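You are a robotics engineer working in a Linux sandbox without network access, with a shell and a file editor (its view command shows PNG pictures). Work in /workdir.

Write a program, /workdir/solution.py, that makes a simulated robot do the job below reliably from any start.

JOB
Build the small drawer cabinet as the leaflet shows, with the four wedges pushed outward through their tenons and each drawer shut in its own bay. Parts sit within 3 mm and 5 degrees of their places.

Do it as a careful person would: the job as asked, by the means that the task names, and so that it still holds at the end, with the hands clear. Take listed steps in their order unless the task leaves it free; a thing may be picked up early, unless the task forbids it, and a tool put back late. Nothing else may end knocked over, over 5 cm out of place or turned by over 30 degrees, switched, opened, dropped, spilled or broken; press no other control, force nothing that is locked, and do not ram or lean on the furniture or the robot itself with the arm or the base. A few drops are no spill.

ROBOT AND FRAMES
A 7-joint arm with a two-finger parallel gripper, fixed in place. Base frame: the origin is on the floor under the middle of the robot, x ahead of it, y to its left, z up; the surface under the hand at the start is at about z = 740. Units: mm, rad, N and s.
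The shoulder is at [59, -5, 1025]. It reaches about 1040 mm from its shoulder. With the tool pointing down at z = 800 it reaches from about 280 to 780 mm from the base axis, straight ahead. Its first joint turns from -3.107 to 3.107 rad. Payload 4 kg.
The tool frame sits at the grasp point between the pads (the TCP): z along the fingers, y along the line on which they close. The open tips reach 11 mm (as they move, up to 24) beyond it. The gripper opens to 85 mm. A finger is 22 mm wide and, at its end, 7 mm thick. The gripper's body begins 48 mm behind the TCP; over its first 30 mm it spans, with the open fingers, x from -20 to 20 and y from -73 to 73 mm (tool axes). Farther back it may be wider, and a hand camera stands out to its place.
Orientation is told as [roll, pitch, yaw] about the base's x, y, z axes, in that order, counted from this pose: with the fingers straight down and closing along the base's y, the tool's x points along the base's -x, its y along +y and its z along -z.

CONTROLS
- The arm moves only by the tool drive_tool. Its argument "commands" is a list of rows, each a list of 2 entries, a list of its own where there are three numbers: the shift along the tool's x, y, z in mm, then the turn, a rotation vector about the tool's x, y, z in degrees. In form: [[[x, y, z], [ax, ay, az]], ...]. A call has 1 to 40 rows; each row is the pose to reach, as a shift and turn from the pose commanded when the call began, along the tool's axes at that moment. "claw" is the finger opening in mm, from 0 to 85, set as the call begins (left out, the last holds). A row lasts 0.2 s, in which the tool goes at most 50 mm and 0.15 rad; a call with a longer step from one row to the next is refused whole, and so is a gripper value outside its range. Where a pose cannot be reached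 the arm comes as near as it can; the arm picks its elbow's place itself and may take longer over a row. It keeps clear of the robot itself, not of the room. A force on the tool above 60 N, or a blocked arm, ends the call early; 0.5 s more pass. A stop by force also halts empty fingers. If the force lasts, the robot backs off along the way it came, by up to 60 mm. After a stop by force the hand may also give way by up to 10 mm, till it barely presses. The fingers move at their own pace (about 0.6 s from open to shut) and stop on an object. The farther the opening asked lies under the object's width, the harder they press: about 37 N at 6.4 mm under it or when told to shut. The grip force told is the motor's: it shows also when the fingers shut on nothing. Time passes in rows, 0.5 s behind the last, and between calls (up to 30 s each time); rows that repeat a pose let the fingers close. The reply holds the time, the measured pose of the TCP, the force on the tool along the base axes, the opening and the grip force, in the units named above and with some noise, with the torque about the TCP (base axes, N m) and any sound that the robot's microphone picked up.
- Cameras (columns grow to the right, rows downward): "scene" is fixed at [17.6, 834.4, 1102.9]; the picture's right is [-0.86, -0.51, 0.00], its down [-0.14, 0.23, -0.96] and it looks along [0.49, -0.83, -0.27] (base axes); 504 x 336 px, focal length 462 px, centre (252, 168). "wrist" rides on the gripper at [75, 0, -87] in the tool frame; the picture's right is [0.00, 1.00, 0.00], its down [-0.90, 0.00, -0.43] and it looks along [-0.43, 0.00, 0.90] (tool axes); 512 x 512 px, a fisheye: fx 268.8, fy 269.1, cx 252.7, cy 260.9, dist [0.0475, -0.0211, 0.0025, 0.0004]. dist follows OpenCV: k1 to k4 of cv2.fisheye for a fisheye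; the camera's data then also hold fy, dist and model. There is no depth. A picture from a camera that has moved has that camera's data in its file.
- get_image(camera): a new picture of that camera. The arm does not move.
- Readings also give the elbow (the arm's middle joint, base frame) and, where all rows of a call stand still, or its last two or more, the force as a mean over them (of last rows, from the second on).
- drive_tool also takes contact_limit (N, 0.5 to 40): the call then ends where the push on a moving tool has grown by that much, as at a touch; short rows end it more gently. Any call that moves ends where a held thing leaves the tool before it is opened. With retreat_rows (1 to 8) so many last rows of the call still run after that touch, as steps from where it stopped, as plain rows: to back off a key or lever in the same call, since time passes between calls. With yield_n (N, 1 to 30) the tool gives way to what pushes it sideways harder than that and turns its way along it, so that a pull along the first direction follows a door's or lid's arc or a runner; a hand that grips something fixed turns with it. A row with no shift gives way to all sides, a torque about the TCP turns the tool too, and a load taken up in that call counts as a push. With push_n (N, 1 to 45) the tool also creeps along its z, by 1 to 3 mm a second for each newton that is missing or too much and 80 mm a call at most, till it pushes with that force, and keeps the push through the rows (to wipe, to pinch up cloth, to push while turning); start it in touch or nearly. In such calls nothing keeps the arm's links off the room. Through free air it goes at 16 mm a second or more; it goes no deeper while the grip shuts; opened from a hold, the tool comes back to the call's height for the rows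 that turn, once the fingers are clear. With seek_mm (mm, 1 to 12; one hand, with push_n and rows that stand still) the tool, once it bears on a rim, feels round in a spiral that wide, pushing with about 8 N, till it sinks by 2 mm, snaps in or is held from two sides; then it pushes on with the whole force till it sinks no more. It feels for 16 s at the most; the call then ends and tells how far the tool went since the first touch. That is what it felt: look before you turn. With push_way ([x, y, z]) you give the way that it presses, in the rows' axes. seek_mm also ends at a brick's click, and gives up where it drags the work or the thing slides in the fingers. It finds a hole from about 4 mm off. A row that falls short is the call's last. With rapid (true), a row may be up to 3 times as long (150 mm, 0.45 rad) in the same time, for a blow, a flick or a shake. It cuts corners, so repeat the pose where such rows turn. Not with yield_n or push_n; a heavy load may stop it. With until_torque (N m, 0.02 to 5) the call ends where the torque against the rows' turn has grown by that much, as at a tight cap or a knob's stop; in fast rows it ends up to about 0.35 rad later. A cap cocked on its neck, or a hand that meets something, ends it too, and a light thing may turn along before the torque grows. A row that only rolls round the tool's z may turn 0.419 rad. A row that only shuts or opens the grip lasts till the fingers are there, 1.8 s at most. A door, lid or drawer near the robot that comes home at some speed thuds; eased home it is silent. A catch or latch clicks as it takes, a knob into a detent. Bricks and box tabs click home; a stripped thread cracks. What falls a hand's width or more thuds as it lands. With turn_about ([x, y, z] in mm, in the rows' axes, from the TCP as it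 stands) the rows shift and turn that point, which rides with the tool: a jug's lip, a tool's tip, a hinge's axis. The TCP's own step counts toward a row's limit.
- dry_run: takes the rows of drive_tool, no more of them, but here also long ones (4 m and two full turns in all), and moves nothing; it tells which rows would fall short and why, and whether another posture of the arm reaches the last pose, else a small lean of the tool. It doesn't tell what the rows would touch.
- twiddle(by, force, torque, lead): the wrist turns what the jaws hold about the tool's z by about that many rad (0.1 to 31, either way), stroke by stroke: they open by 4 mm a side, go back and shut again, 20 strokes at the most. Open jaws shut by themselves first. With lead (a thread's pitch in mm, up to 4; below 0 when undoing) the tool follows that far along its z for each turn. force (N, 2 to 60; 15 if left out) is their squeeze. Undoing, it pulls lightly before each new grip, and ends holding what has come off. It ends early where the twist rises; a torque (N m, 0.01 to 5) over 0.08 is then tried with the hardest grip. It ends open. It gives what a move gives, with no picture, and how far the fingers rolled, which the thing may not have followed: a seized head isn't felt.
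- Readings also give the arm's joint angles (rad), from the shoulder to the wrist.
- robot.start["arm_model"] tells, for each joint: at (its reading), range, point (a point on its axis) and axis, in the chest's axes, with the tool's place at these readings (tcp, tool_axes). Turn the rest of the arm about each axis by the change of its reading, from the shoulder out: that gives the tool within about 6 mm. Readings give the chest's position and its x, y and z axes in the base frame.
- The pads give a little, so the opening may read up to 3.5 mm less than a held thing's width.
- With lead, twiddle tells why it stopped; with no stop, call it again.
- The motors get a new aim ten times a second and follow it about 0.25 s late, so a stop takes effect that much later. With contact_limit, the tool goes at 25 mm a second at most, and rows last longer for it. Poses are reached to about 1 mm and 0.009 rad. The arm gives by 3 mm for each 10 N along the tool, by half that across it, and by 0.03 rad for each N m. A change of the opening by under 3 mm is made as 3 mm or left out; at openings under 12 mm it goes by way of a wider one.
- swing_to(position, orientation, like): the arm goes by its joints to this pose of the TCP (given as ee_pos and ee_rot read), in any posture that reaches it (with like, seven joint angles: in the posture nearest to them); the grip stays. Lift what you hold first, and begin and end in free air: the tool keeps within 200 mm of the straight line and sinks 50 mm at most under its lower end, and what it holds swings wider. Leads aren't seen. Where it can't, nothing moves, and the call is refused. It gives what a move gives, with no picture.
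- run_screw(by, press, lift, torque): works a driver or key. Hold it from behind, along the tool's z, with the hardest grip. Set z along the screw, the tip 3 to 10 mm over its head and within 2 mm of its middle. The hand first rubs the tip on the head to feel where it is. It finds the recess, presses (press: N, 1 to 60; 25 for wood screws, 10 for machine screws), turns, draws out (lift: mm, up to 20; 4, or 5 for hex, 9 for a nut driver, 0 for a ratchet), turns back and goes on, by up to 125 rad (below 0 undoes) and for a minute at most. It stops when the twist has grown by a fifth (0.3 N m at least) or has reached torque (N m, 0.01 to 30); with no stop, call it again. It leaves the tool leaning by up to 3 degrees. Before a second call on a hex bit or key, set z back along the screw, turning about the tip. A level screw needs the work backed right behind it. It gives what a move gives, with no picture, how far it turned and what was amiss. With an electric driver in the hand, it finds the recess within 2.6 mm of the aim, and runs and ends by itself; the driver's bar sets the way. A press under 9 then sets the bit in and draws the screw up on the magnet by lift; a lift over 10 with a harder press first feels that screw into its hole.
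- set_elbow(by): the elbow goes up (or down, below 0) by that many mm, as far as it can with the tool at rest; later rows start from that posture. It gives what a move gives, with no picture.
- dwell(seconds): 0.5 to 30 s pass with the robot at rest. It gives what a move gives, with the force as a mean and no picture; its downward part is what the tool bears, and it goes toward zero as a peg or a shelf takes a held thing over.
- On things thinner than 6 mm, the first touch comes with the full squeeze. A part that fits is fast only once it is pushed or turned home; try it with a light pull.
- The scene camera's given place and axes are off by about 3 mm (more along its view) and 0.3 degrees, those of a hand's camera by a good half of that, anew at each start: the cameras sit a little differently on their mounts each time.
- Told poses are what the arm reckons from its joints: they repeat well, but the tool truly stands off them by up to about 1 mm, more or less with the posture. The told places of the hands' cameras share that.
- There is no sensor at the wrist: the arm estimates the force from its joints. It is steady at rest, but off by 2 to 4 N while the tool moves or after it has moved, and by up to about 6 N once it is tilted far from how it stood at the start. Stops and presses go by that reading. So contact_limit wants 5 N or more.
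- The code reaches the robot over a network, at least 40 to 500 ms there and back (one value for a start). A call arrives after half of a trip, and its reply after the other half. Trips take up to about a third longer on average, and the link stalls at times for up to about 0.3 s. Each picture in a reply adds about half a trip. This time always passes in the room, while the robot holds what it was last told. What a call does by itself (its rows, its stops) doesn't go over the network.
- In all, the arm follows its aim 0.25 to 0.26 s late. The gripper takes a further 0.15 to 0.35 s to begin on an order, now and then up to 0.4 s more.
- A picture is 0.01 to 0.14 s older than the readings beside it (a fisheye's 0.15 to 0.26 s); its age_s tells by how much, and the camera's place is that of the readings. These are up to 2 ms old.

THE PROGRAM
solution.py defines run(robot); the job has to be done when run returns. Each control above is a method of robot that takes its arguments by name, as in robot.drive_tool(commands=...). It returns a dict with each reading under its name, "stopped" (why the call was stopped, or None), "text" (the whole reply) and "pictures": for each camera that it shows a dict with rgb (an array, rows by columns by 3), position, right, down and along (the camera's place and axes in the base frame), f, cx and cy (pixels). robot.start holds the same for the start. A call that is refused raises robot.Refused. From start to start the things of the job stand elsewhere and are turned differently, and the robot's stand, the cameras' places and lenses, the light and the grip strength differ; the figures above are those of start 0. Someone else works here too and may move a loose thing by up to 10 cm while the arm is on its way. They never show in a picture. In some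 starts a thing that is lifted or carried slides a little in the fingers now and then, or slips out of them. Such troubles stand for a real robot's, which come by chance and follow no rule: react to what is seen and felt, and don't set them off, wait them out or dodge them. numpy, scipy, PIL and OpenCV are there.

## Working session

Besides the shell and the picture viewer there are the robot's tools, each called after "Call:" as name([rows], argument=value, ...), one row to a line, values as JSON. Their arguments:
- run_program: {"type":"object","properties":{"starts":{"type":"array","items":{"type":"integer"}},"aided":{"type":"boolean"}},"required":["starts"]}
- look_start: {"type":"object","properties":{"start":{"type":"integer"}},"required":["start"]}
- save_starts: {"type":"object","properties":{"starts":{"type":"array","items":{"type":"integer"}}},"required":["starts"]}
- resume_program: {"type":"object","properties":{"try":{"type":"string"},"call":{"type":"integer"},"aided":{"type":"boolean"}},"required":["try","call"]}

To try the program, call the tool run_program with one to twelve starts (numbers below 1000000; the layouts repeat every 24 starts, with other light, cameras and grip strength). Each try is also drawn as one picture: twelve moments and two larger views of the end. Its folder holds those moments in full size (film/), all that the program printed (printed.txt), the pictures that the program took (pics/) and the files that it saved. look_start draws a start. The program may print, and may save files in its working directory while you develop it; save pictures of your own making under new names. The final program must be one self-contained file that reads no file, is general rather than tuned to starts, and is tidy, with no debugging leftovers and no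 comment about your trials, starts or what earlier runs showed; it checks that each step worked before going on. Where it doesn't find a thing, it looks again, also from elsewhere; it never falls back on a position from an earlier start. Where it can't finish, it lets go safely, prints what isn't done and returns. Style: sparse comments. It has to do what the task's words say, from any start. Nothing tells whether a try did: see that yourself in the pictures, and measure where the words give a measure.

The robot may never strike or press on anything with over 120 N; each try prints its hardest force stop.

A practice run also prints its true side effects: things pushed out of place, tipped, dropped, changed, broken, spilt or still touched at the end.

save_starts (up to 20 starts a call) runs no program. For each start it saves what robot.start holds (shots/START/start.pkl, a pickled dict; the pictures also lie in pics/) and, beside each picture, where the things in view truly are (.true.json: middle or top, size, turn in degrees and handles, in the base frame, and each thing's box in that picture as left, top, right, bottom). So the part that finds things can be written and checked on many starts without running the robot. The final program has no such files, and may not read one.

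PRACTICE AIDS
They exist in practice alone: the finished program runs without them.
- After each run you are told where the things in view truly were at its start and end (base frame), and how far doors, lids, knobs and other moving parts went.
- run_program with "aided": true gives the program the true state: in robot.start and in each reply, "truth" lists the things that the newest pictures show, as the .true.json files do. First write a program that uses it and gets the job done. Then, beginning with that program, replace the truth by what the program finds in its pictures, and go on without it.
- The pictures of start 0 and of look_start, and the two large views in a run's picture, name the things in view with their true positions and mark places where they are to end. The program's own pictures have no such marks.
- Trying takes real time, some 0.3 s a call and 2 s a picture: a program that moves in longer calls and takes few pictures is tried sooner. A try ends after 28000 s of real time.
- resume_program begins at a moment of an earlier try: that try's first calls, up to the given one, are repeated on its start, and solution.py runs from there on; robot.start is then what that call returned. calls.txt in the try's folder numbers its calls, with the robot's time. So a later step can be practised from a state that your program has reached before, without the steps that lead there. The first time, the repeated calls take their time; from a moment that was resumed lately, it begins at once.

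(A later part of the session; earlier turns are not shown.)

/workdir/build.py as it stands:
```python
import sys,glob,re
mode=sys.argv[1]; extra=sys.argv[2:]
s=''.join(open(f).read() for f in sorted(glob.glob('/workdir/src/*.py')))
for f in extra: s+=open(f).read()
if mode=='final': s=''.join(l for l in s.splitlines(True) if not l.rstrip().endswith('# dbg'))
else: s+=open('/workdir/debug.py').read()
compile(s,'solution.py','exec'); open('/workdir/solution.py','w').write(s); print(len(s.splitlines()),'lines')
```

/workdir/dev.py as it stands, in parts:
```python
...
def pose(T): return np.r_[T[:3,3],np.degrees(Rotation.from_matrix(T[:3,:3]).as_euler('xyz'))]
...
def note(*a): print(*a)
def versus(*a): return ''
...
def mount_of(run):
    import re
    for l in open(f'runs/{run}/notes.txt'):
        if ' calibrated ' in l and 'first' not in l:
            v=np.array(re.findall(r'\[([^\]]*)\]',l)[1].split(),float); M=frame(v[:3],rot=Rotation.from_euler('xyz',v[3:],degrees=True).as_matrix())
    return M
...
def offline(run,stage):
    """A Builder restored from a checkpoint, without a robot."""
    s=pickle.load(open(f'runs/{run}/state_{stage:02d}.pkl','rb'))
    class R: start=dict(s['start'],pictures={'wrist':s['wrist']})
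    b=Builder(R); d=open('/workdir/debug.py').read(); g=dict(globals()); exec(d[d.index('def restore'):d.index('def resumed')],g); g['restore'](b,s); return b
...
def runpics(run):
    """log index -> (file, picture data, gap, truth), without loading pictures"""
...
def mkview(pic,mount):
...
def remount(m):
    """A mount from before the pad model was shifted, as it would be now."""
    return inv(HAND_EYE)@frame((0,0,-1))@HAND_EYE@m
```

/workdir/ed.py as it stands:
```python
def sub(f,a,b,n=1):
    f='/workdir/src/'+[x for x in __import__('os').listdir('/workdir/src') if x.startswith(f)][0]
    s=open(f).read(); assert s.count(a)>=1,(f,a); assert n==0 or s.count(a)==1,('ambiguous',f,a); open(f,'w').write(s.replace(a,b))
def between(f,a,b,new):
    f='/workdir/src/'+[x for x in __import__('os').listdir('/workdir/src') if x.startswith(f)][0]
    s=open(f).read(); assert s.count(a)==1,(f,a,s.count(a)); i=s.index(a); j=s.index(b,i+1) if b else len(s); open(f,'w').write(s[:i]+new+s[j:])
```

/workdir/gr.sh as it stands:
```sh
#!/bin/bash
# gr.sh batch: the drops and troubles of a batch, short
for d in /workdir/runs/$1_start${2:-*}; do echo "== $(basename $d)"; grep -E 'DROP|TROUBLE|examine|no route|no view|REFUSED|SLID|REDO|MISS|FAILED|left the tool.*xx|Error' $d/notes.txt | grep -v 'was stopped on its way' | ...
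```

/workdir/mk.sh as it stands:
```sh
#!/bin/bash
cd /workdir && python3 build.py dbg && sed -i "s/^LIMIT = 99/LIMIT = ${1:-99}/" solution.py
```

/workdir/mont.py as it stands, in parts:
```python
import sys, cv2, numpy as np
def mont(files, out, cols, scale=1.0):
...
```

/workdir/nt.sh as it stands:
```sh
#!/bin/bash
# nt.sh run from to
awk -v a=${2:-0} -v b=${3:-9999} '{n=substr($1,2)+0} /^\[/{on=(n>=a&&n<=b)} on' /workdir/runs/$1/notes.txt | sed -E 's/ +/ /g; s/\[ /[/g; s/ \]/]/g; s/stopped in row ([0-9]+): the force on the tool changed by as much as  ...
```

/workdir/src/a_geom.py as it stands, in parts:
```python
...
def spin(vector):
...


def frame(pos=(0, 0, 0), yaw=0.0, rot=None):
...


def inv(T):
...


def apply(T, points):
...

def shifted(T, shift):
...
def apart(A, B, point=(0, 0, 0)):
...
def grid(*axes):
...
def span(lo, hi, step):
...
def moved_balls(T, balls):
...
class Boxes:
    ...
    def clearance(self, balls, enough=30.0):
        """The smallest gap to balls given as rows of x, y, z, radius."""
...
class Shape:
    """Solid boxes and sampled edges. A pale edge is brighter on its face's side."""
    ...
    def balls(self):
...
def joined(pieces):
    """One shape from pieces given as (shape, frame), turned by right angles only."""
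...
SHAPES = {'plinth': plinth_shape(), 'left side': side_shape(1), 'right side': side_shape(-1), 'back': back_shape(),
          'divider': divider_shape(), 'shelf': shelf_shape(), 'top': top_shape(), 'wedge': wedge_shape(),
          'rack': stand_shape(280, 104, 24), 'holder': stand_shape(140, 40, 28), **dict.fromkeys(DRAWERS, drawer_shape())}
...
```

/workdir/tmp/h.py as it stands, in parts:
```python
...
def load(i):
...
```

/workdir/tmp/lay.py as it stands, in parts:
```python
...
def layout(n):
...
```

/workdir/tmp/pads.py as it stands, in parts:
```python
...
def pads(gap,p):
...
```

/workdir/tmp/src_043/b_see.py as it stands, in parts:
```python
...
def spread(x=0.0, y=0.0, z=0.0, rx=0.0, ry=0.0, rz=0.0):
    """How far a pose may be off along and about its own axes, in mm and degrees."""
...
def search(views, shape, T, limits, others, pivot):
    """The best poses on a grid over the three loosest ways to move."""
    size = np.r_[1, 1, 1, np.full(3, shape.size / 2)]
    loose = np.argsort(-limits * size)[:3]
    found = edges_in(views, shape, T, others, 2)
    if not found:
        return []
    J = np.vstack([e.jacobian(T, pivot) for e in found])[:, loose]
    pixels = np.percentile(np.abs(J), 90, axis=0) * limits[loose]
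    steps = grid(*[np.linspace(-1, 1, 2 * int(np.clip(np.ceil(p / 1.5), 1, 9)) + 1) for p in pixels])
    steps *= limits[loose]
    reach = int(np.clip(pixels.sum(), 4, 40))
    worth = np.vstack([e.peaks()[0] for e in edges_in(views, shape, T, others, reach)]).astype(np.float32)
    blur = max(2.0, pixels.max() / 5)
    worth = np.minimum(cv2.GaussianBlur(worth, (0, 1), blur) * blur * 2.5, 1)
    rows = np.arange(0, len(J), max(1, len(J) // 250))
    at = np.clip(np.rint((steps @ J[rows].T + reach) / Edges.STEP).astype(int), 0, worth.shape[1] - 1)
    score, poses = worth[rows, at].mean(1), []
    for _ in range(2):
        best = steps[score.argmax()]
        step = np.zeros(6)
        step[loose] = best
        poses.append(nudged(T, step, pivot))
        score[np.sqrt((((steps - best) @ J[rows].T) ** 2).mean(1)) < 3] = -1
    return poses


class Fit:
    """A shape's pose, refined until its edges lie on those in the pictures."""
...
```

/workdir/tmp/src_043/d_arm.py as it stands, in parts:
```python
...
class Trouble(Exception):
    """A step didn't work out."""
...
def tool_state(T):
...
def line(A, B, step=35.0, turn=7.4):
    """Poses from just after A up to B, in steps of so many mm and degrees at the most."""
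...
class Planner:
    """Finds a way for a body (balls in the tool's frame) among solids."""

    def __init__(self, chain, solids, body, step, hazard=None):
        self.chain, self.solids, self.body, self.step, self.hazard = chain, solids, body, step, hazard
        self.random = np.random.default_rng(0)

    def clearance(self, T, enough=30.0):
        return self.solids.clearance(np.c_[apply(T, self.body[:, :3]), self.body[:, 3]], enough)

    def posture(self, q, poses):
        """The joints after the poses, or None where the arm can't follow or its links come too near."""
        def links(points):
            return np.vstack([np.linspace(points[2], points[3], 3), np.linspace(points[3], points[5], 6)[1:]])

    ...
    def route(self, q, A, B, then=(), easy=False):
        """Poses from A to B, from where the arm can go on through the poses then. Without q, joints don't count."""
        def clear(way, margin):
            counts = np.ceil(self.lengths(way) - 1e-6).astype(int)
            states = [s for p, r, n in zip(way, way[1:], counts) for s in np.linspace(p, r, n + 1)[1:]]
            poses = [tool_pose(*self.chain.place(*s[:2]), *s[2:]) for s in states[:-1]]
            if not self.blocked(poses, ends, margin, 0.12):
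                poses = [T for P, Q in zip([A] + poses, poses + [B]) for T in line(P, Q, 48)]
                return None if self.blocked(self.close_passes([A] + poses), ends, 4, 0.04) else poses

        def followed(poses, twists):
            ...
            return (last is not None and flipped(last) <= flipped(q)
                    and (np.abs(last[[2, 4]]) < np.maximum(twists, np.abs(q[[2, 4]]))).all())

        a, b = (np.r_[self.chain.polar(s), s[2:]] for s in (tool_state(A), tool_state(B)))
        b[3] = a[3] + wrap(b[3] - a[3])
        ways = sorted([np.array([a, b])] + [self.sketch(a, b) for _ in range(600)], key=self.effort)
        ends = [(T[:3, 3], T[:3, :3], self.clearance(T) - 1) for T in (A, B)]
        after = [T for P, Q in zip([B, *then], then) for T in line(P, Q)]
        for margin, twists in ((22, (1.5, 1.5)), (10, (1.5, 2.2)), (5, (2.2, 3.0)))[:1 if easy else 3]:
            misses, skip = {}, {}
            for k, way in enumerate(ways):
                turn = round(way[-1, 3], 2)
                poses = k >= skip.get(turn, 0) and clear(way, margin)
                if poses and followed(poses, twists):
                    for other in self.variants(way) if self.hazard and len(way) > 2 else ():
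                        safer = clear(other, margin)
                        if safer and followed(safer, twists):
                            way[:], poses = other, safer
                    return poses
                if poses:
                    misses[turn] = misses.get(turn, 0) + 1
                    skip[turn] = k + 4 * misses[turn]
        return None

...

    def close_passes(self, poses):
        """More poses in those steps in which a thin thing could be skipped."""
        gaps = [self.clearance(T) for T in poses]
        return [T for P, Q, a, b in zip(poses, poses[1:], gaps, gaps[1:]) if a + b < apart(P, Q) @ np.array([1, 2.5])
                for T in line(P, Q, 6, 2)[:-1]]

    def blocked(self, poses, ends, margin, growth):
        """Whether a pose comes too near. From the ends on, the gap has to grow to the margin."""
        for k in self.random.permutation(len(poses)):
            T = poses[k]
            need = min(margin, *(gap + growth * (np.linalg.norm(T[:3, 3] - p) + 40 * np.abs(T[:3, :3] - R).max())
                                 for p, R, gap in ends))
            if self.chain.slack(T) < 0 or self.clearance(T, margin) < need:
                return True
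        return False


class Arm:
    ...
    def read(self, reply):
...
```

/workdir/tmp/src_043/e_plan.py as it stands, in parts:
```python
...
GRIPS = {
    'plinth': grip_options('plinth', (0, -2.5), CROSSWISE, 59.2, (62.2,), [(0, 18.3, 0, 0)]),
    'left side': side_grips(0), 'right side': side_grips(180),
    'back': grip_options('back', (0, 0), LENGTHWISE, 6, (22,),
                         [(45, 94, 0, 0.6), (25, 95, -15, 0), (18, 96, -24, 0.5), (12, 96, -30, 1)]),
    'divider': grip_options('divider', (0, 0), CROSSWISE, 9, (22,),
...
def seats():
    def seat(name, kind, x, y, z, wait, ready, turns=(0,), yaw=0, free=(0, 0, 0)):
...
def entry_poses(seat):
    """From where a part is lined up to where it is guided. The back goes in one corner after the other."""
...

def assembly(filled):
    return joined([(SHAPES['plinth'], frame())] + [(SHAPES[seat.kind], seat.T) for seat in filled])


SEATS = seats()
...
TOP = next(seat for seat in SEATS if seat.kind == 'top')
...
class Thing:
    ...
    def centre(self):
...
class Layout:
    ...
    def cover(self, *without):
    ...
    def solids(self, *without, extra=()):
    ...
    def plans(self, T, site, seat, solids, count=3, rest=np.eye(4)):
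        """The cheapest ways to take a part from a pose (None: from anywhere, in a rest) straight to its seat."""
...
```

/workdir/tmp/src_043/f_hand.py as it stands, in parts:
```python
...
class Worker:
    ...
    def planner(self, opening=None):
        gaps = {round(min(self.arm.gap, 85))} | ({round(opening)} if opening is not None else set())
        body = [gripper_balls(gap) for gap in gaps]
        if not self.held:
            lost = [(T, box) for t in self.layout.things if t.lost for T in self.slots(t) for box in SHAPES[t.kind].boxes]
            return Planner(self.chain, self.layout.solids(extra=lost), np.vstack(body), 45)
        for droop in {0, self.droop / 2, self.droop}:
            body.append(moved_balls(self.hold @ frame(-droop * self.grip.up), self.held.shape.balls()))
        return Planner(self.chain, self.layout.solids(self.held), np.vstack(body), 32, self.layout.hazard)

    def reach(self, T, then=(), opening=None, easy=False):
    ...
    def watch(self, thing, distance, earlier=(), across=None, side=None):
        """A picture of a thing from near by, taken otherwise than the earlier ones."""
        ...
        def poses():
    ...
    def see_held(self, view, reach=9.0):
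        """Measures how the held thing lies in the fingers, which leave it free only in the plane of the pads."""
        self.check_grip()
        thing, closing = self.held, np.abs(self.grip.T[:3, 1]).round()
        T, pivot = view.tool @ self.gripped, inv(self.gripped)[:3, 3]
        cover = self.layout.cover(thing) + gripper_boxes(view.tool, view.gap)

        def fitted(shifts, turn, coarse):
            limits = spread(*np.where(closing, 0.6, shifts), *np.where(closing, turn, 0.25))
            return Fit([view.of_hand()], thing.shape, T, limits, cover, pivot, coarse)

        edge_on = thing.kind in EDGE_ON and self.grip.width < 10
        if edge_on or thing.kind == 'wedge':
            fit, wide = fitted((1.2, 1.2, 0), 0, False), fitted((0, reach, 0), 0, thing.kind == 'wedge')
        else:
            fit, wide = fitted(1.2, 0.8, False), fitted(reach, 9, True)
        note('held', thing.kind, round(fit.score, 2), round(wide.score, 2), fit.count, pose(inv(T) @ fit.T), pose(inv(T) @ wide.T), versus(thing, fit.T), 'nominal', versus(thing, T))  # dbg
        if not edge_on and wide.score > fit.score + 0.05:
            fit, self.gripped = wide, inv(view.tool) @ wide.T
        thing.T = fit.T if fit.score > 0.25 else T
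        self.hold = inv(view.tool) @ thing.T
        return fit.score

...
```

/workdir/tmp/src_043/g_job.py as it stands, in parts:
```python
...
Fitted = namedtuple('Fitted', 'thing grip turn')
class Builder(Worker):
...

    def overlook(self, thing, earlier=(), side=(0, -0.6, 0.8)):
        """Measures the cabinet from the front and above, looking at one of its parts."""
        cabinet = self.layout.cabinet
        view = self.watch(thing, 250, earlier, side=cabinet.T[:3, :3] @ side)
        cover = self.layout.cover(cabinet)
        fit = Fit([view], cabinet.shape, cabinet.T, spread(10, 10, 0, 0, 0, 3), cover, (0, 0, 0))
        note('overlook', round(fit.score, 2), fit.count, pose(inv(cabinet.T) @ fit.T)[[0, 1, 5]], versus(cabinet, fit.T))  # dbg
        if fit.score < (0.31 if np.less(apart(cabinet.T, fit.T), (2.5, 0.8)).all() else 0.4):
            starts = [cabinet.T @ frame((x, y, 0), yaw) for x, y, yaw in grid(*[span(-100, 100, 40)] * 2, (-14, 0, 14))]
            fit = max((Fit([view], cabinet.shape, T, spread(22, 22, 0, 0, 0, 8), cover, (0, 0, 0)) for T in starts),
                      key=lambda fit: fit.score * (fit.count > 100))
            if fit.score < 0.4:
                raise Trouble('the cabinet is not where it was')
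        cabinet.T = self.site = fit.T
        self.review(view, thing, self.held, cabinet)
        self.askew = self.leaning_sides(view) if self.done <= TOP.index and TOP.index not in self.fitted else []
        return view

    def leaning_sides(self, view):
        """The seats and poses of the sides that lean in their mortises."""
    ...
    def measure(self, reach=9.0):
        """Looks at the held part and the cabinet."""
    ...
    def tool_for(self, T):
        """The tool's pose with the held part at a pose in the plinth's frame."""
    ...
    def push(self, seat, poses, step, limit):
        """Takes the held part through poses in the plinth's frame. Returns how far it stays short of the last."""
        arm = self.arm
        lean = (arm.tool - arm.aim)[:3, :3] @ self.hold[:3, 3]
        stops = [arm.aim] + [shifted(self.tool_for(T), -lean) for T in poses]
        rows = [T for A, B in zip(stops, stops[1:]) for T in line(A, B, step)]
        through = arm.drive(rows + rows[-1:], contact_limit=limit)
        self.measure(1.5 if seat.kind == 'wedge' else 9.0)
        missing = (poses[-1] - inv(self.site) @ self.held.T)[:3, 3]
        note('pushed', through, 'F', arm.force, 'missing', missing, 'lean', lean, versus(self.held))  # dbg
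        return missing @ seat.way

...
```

```bash
cd /workdir && ./r - <<'E'
from ed import *
sub('d','''    """Finds a way for a body (balls in the tool's frame) among solids."""

    def __init__(self, chain, solids, body, step, hazard=None):
        self.chain, self.solids, self.body, self.step, self.hazard = chain, solids, body, step, hazard
        self.random = np.random.default_rng(0)
''','''    """Finds a way for a body (balls in the tool's frame) among solids; if it can, also for where a load may slide to."""

    def __init__(self, chain, solids, body, step, hazard=None, slid=None):
        self.chain, self.solids, self.body, self.step, self.hazard = chain, solids, body, step, hazard
        self.random, self.slid = np.random.default_rng(0), None if slid is None else Planner(chain, solids, slid, step)
''')
sub('d','''        def clear(way, margin):''','''        def clear(way, margin, slid):''')
sub('d','''                return None if self.blocked(self.close_passes([A] + poses), ends, 4, 0.04) else poses
''','''                return None if self.grazes([A] + poses, 0.04) or slid and slid.grazes([A] + poses, 0.3) else poses
''')
sub('d','''        for margin, twists in ((22, (1.5, 1.5)), (10, (1.5, 2.2)), (5, (2.2, 3.0)))[:1 if easy else 3]:
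''','''        demands = [(22, (1.5, 1.5), self.slid), (10, (1.5, 2.2), self.slid), (10, (1.5, 2.2), None), (5, (2.2, 3.0), None)]
        for margin, twists, slid in dict.fromkeys(demands[:1] if easy else demands):
''')
sub('d',"poses = k >= skip.get(turn, 0) and clear(way, margin)","poses = k >= skip.get(turn, 0) and clear(way, margin, slid)")
sub('d',"safer = clear(other, margin)","safer = clear(other, margin, slid)")
sub('d','''                    return poses
                if poses:''','''                    if self.hazard: note('route', margin, slid is not None)  # dbg
                    return poses
                if poses:''')
between('d','    def close_passes','    def blocked','''    def grazes(self, poses, growth):
        """Whether the body comes too near in one of those steps in which a thin thing could be skipped."""
        gaps = [self.clearance(T) for T in poses]
        close = [T for P, Q, a, b in zip(poses, poses[1:], gaps, gaps[1:]) if a + b < apart(P, Q) @ np.array([1, 2.5])
                 for T in line(P, Q, 6, 2)]
        return self.blocked(close[:-1], [(poses[k][:3, 3], poses[k][:3, :3], gaps[k] - 1) for k in (0, -1)], 4, growth)

''')
sub('f','''        return Planner(self.chain, self.layout.solids(self.held), np.vstack(body), 32, self.layout.hazard)
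''','''        return Planner(self.chain, self.layout.solids(self.held), np.vstack(body), 32, self.layout.hazard, self.slid())

    def slid(self):
        """The balls of the held part as it would hang after a slide between the pads."""
        shape, down = self.held.shape, -self.arm.aim[2, :3] * (1, 0, 1)
        lever = apply(self.hold, shape.middle) * (1, 0, 1)
        most = 12 / max(15, np.linalg.norm(lever))
        turn = np.clip(np.arctan2(np.cross(lever, down)[1], lever @ down), -most, most)
        return np.vstack([moved_balls(frame(down * drop, rot=spin(Y * turn * share)) @ self.hold, shape.balls())
                          for drop, share in ((12 + self.droop, 0), (4, 0.5), (8, 1))])
''')
sub('f',"fit, wide = fitted(1.2, 0.8, False), fitted(reach, 9, True)","fit, wide = fitted(1.2, 0.8, False), fitted(reach, reach, True)")
sub('g',"self.measure(1.5 if seat.kind == 'wedge' else 9.0)","self.measure(1.5 if seat.kind in ('wedge', 'shelf') else 9.0)")
sub('e','''def assembly(filled):
    return joined([(SHAPES['plinth'], frame())] + [(SHAPES[seat.kind], seat.T) for seat in filled])
''','''def assembly(filled, blank=()):
    """The plinth with the parts in these seats. Those in the blank ones have no edges."""
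    shapes = [(Shape(*SHAPES[seat.kind].boxes) if seat in blank else SHAPES[seat.kind], seat.T) for seat in filled]
    return joined([(SHAPES['plinth'], frame())] + shapes)
''')
between('g','    def overlook','        cabinet.T = self.site = fit.T\n','''    def fit_cabinet(self, view, starts, limits):
        """The cabinet's best fit. Where that is poor, the sides are left out, since they may lean."""
        cabinet, fits = self.layout.cabinet, []
        for shape in [cabinet.shape] + [assembly(SEATS[:self.done], SEATS[:2])] * (0 < self.done <= TOP.index):
            if all(fit.score < 0.5 for fit in fits):
                fits += [Fit([view], shape, T, limits, self.layout.cover(cabinet), (0, 0, 0)) for T in starts]
        return max(fits, key=lambda fit: fit.score * (1 if fit.count > 100 else 0.01))

    def overlook(self, thing, earlier=(), side=(0, -0.6, 0.8)):
        """Measures the cabinet from the front and above, looking at one of its parts."""
        cabinet = self.layout.cabinet
        view = self.watch(thing, 250, earlier, side=cabinet.T[:3, :3] @ side)
        fit = self.fit_cabinet(view, [cabinet.T], spread(10, 10, 0, 0, 0, 3))
        note('overlook', round(fit.score, 2), fit.count, pose(inv(cabinet.T) @ fit.T)[[0, 1, 5]], versus(cabinet, fit.T))  # dbg
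        if fit.score < (0.31 if np.less(apart(cabinet.T, fit.T), (2.5, 0.8)).all() else 0.4):
            starts = [cabinet.T @ frame((x, y, 0), yaw) for x, y, yaw in grid(*[span(-100, 100, 40)] * 2, (-14, 0, 14))]
            fit = self.fit_cabinet(view, starts, spread(22, 22, 0, 0, 0, 8))
            if fit.score < 0.4:
                raise Trouble('the cabinet is not where it was')
''')
E
./r - <<'E'
from dev import *
run='043_start54'
pics,L=runpics(run); m=remount(mount_of(run))
b=offline(run,5)
for n in (181,190,205,226,232,247):
    v=mkview(pics[n],m); cab=b.layout.cabinet
    extra=[]
    if n in (181,226,232):
        g=GRIPS['shelf'][0]; extra=[Thing('shelf',v.tool@inv(g.T))]
    b.layout.things+=extra
    t=time.time(); f=b.fit_cabinet(v,[cab.T],spread(10,10,0,0,0,3)); print(n,round(f.score,2),f.count,pose(inv(cab.T)@f.T)[[0,1,5]],time.time()-t)
    if f.score<0.4:
        starts = [cab.T @ frame((x, y, 0), yaw) for x, y, yaw in grid(*[span(-100, 100, 40)] * 2, (-14, 0, 14))]
        f=b.fit_cabinet(v,starts,spread(22,22,0,0,0,8)); print('  wide',round(f.score,2),f.count,pose(inv(cab.T)@f.T)[[0,1,5]],time.time()-t)
    old=cab.T; cab.T=f.T; b.leaning_sides(v); cab.T=old
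    for e in extra: b.layout.things.remove(e)
E
```

```text
181 0.67 221 [-0.09  0.38 -0.12] 0.503220796585083
LEANS right side 0.6113520561957317 4.306376211446567
190 0.66 524 [ 0.49 -0.36  0.02] 0.4305860996246338
LEANS right side 0.6034420505735775 4.202942850211
LEANS left side 0.5891243631941976 3.910290213400863
205 0.63 1214 [ 0.43 -0.26  0.11] 0.29430651664733887
226 0.71 214 [-0.71  0.46 -0.17] 0.42063260078430176
LEANS right side 0.6082986174899518 4.295321714437856
232 0.71 208 [-0.5   0.11 -0.24] 0.43412041664123535
LEANS right side 0.6015766346488085 4.268372011342398
247 0.17 1158 [-8.8  10.21  3.14] 0.4230172634124756
  wide 0.25 453 [-28.1   31.77   0.5 ] 46.43423533439636
```

```bash
cd /workdir && grep -n "CHECKPOINT\|== \|TROUBLE" runs/043_start48/notes.txt | cut -c1-140 | head -24; cat path.py | head -40
```

```text
73:[72 171] CHECKPOINT 0 calls 71
82:[88 207] == right side [574.07 331.35 936.38   1.57  -0.  ] 80 0
97:[104 239] CHECKPOINT 1 calls 103
99:[106 244] == left side [574.33 381.   936.36  -1.57  -0.  ] 80 0
113:[122 279] CHECKPOINT 2 calls 121
117:[124 283] == back [645.99   0.62 867.43   1.57  -0.26] 22 0
138:[144 330] CHECKPOINT 3 calls 143
144:[146 336] == bottom divider [599.46 149.86 794.87   3.14   0.47] 22 180
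155:[155 365] TROUBLE the cabinet is not where it was ['build', 'put_in', 'overlook']
159:[164 418] TROUBLE the cabinet is not where it was ['recover', 'overlook']
161:[166 446] TROUBLE the cabinet is not where it was ['recover', 'overlook']
163:[168 473] TROUBLE the cabinet is not where it was ['recover', 'overlook']
165:[170 501] TROUBLE the cabinet is not where it was ['recover', 'overlook']
167:[172 529] TROUBLE the cabinet is not where it was ['recover', 'overlook']
169:[174 557] TROUBLE the cabinet is not where it was ['recover', 'overlook']
171:[176 585] TROUBLE the cabinet is not where it was ['recover', 'overlook']
from dev import *
def tool_of(d): return frame(d['ee_pos'], rot=Rotation.from_euler('xyz', d['ee_rot']).as_matrix() @ READ_ZERO)
def trace(run,stage,a,b_):
    b=offline(run,stage); L=pickle.load(open(f'runs/{run}/log.pkl','rb')); ch=b.chain; S=Boxes(b.layout.cabinet.boxes()); last=None
    for i,(n,kw,d) in enumerate(L):
        if 'joint angles' not in d: continue
        if a<=i+1<=b_:
            out=''
            if n=='drive_tool':
                q=np.array(last['joint angles']); A=tool_of(last); A0=ch.forward(q)[0]; cl=[]; lk=[]; q6=[]
                for s,r in kw['commands']:
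                    D=frame(s,rot=Rotation.from_rotvec(r,degrees=True).as_matrix())
                    cl.append(S.clearance(moved_balls(A@D,gripper_balls(round(d['finger_gap']))),200))
                    f=q is not None and ch.follow(q,A0@D)
                    q=f[0] if f else None
                    if f: lk.append(S.clearance(np.c_[np.vstack([np.linspace(f[1][3],f[1][5],6)]),np.full(6,58.)],200)); q6.append(q[5])
                out='hand %.0f links %.0f q6min %.2f pred %s'%(min(cl),min(lk or [999]),min(q6 or [9]),q)
            print(i+1,n,len(kw.get('commands',[])),'%.1f'%(d['clock']-last['clock']),tool_state(inv(b.layout.cabinet.T)@tool_of(d)).round(1),np.array(d['joint angles']),np.array(d['force']),out)
        last=d
    return b,L
```

```bash
cd /workdir && W=170 ./nt.sh 043_start48 144 156; ./r - <<'E'
from path import *
run='043_start48'
b=offline(run,3); L=pickle.load(open(f'runs/{run}/log.pkl','rb'))
lay=b.layout; seat=SEATS[3]; site=lay.cabinet.T
thing=min((t for t in lay.things if t.kind=='divider'),key=lambda t:np.linalg.norm(t.centre[:2]-(599,150)))
_,grip,turn=lay.plans(thing.T,site,seat,lay.solids(thing))[0]; print(tool_state(thing.T@grip.T),turn)
k=[i for i in range(146,153) if L[i][0]=='drive_tool' and L[i][2]['ee_pos'][2]>830 and L[i][2]['finger_gap']<12][0]
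d=L[k][2]; b.arm.read(d); b.arm.aim=b.arm.tool; print(k,d['ee_pos'])
b.held,b.grip,b.hold=thing,grip,inv(grip.T); b.plan=Fitted(thing,grip,turn); b.site=site
then=[b.tool_for(T) for T in (entry_poses(seat)[0], shifted(seat.T, seat.free + seat.way))]
B=b.tool_for(shifted(seat.T,seat.wait))
for use in (0,1):
    p=b.planner(); s=p.slid
    if not use: p.slid=None
    t=time.time(); poses=p.route(b.arm.q,b.arm.aim,B,then); dt=time.time()-t
    fine=[T for P,Q in zip([b.arm.aim]+poses,poses) for T in line(P,Q,5,2)]
    print(use,len(poses),'%.1fs'%dt,'zmax',max(T[2,3] for T in poses),'\n',np.array([p.clearance(T) for T in fine[::4]]).round(),'\n',np.array([s.clearance(T) for T in fine[::4]]).round())
E
```

```text
[144 330] overlook 0.71 860 [0.37 -0.47 -0.12] 
[144 330] seated back 0.7 0.72 128 [-0.16 0.63 0.08 0.13 0.12 -0.06] [-0.32 -1.59 5.15 -0.6 0.02 -0.01] 
[144 330] CHECKPOINT 3 calls 143
[146 336] follow divider 0.47 56 [-2.57 -1.17 0.04 0.03 -0.19 0.04] 
[146 336] follow yellow drawer 0.94 167 [-1.29 1.1 0 0 0 -0.04] 
[146 336] follow wedge 0.72 84 [0.66 0.26 0 0 0 0.1] 
[146 336] follow wedge 0.72 84 [-0.6 -0.14 0 0 0 1.4] 
[146 336] follow wedge 0.72 84 [0.58 0.06 0 0 0 0.19] 
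[146 336] == bottom divider [599.46 149.86 794.87 3.14 0.47] 22 180
[148 345] follow divider 0.73 56 [2.1 0.75 -0.02 -0.03 0.14 -0.11] 
[148 345] follow red drawer 0.84 256 [-0.31 -0.9 0 0 0 -0.13] 
[148 345] follow yellow drawer 0.92 167 [0.2 -0.12 0 0 0 -0.03] 
[148 345] follow wedge 0.73 84 [0.15 0.05 0 0 0 -0.12] 
[150 350] gripped divider gap 8.8 off [0.19 0 0.15 0.02 -0.19 0.09] F [2.2 0.7 -1.8]
[151 352] room 3.7457088129641
[153 362] held divider 0.41 0.41 50 [-0.38 -0.38 -0 -0 -0 -0.1] [-0.38 -0.41 -0 -0 -0 -0.1] nominal 
[153 362] cabinet 0.23 0.23 309 [0.29 0.32 -0.2 -0.02] [0.32 0.35 -0.03] 
[153 362] MISS False -0.3356742221604742
[155 365] overlook 0.24 989 [0.17 0.23 -0.12] 
[155 365] TROUBLE the cabinet is not where it was ['build', 'put_in', 'overlook']
[600.64 147.12 794.82   3.14   0.47] 180
150 [600.4, 147.6, 855.2]
route 10 False
0 24 4.0s zmax 1006.0557048146276 
 [30. 30. 30. 30. 30. 30. 30. 30. 30. 30. 30. 30. 30. 30. 30. 30. 30. 30. 30. 30. 27. 29. 30. 30. 30. 30. 19.  9. 10. 12. 12. 12. 11. 11. 11. 11.] 
 [22. 23. 17. 18. 25. 30. 30. 30. 30. 30. 30. 30. 30. 30. 30. 30. 30. 30. 26. 19. 18. 18. 22. 24. 19.  5. -1. -3.  8. 11. 11. 11. 11. 10. 10. -6.]
route 10 True
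1 26 3.9s zmax 1017.8311630260456 
 [30. 30. 30. 30. 30. 30. 30. 30. 30. 30. 30. 30. 30. 30. 30. 30. 30. 30. 30. 30. 30. 30. 30. 30. 30. 30. 30. 26. 20. 17. 14. 12. 12. 11. 10. 11. 10.] 
 [ 25.  30.  30.  30.  30.  30.  30.  30.  30.  30.  30.  30.  30.  30.  30.  30.  30.  30.  30.  30.  30.  29.  20.  11.  13.  20.  28.  23.  20.  17.  14.  13.  13.
  12.  12.   6. -11.]
```

```bash
cd /workdir; W=150 ./gr.sh 043 '5[0-25689]' | head -70
```

```text
== 043_start50
[156 325] REDO
[237 464] TROUBLE the bottom divider does not sit in its place 
[245 478] REDO
== 043_start51
[134 328] REDO
[349 800] MISS True -6.156479818845047
[361 828] MISS True -6.108134526878536
[523 1173] MISS False -0.22101823360461056
== 043_start52
[24 55] TROUBLE the plinth does not show clearly 
[98 237] no view
[107 270] TROUBLE (gone) plinth
[128 312] examine [1.44, 1.43] 0.0 [614 230 739 -0 0 128.] 
[161 444] TROUBLE the wedge has moved 
== 043_start55
[64 135] no route [219.7 380.42 969.81 180 0.05 -39 ] [1.48 0.9 -0.11 0.62 0.09 1.62 0.82]
[161 382] TROUBLE the shelf has moved 
[364 819] no route [502.11 296.3 810.6 -180 -52.08 104.98] [1.38 1.02 -0.65 1.94 1 1.51 3.05]
[402 928] no route [-121.13 609.69 816.22 180 24 160.04] [1.87 0.83 -0.01 1.33 0.01 0.98 -0.58]
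[404 943] TROUBLE the arm finds no way 
[408 964] no route [-121.13 610.23 816.22 180 24 159.99] [1.81 1.13 0.12 0.68 -0.26 1.65 -0.41]
[410 979] TROUBLE the arm finds no way 
[414 1001] no route [-118.13 609.01 815.88 -180 18 160 ] [1.81 1.14 0.12 0.66 -0.25 1.67 -0.42]
[416 1016] TROUBLE the arm finds no way 
[420 1038] no route [-92.61 599.69 813.43 180 0 -19.96] [1.85 1.13 0.27 0.68 -0.38 1.67 -0.36]
== 043_start56
[154 375] REDO
[190 453] MISS False -1.6066343156449556
[194 466] TROUBLE a side leans 
== 043_start58
[71 185] TROUBLE the left side has slipped out 
[93 236] examine [1.37, 1.39] 0.0 [322 461 767 90 -59 -47.] 
[126 360] examine [1.55, 1.44] 0.05 [684 513 746 -15 -90 0.] 
[215 621] REDO
[229 649] MISS True 0.15248304409970312
[238 664] MISS True 0.16616782211726983
[247 679] MISS True 0.21457400929327977
[249 684] TROUBLE the bottom divider does not go in 
[280 762] REDO
[563 1446] TROUBLE the blue drawer has moved 
[575 1494] MISS False 0.2995724837041628
[612 1599] MISS False -0.10452054010209312
== 043_start59
[112 266] REDO
[115 277] TROUBLE the back has moved 
[135 310] examine [0.78, 0.9] 0.0 [606 276 762 -2 0 -35.] 
[160 379] REDO
[253 562] examine [1.18, 1.2] 0.05 [415 464 748 0 0 -45.] 
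[285 626] examine [1.15, 1.12] 0.0 [418 452 763 -1 0 132.] 
[306 689] REDO
[526 1169] MISS False 0.12667112046283843
[531 1185] TROUBLE the blue drawer lies too crooked in the fingers 
[646 1457] examine [1.49, 1.42] 0.07 [445 207 740 -0 -0 23.] 
```

```bash
cd /workdir && ./mk.sh && cp solution.py tmp/sol_045.py
```

```text
2850 lines
```

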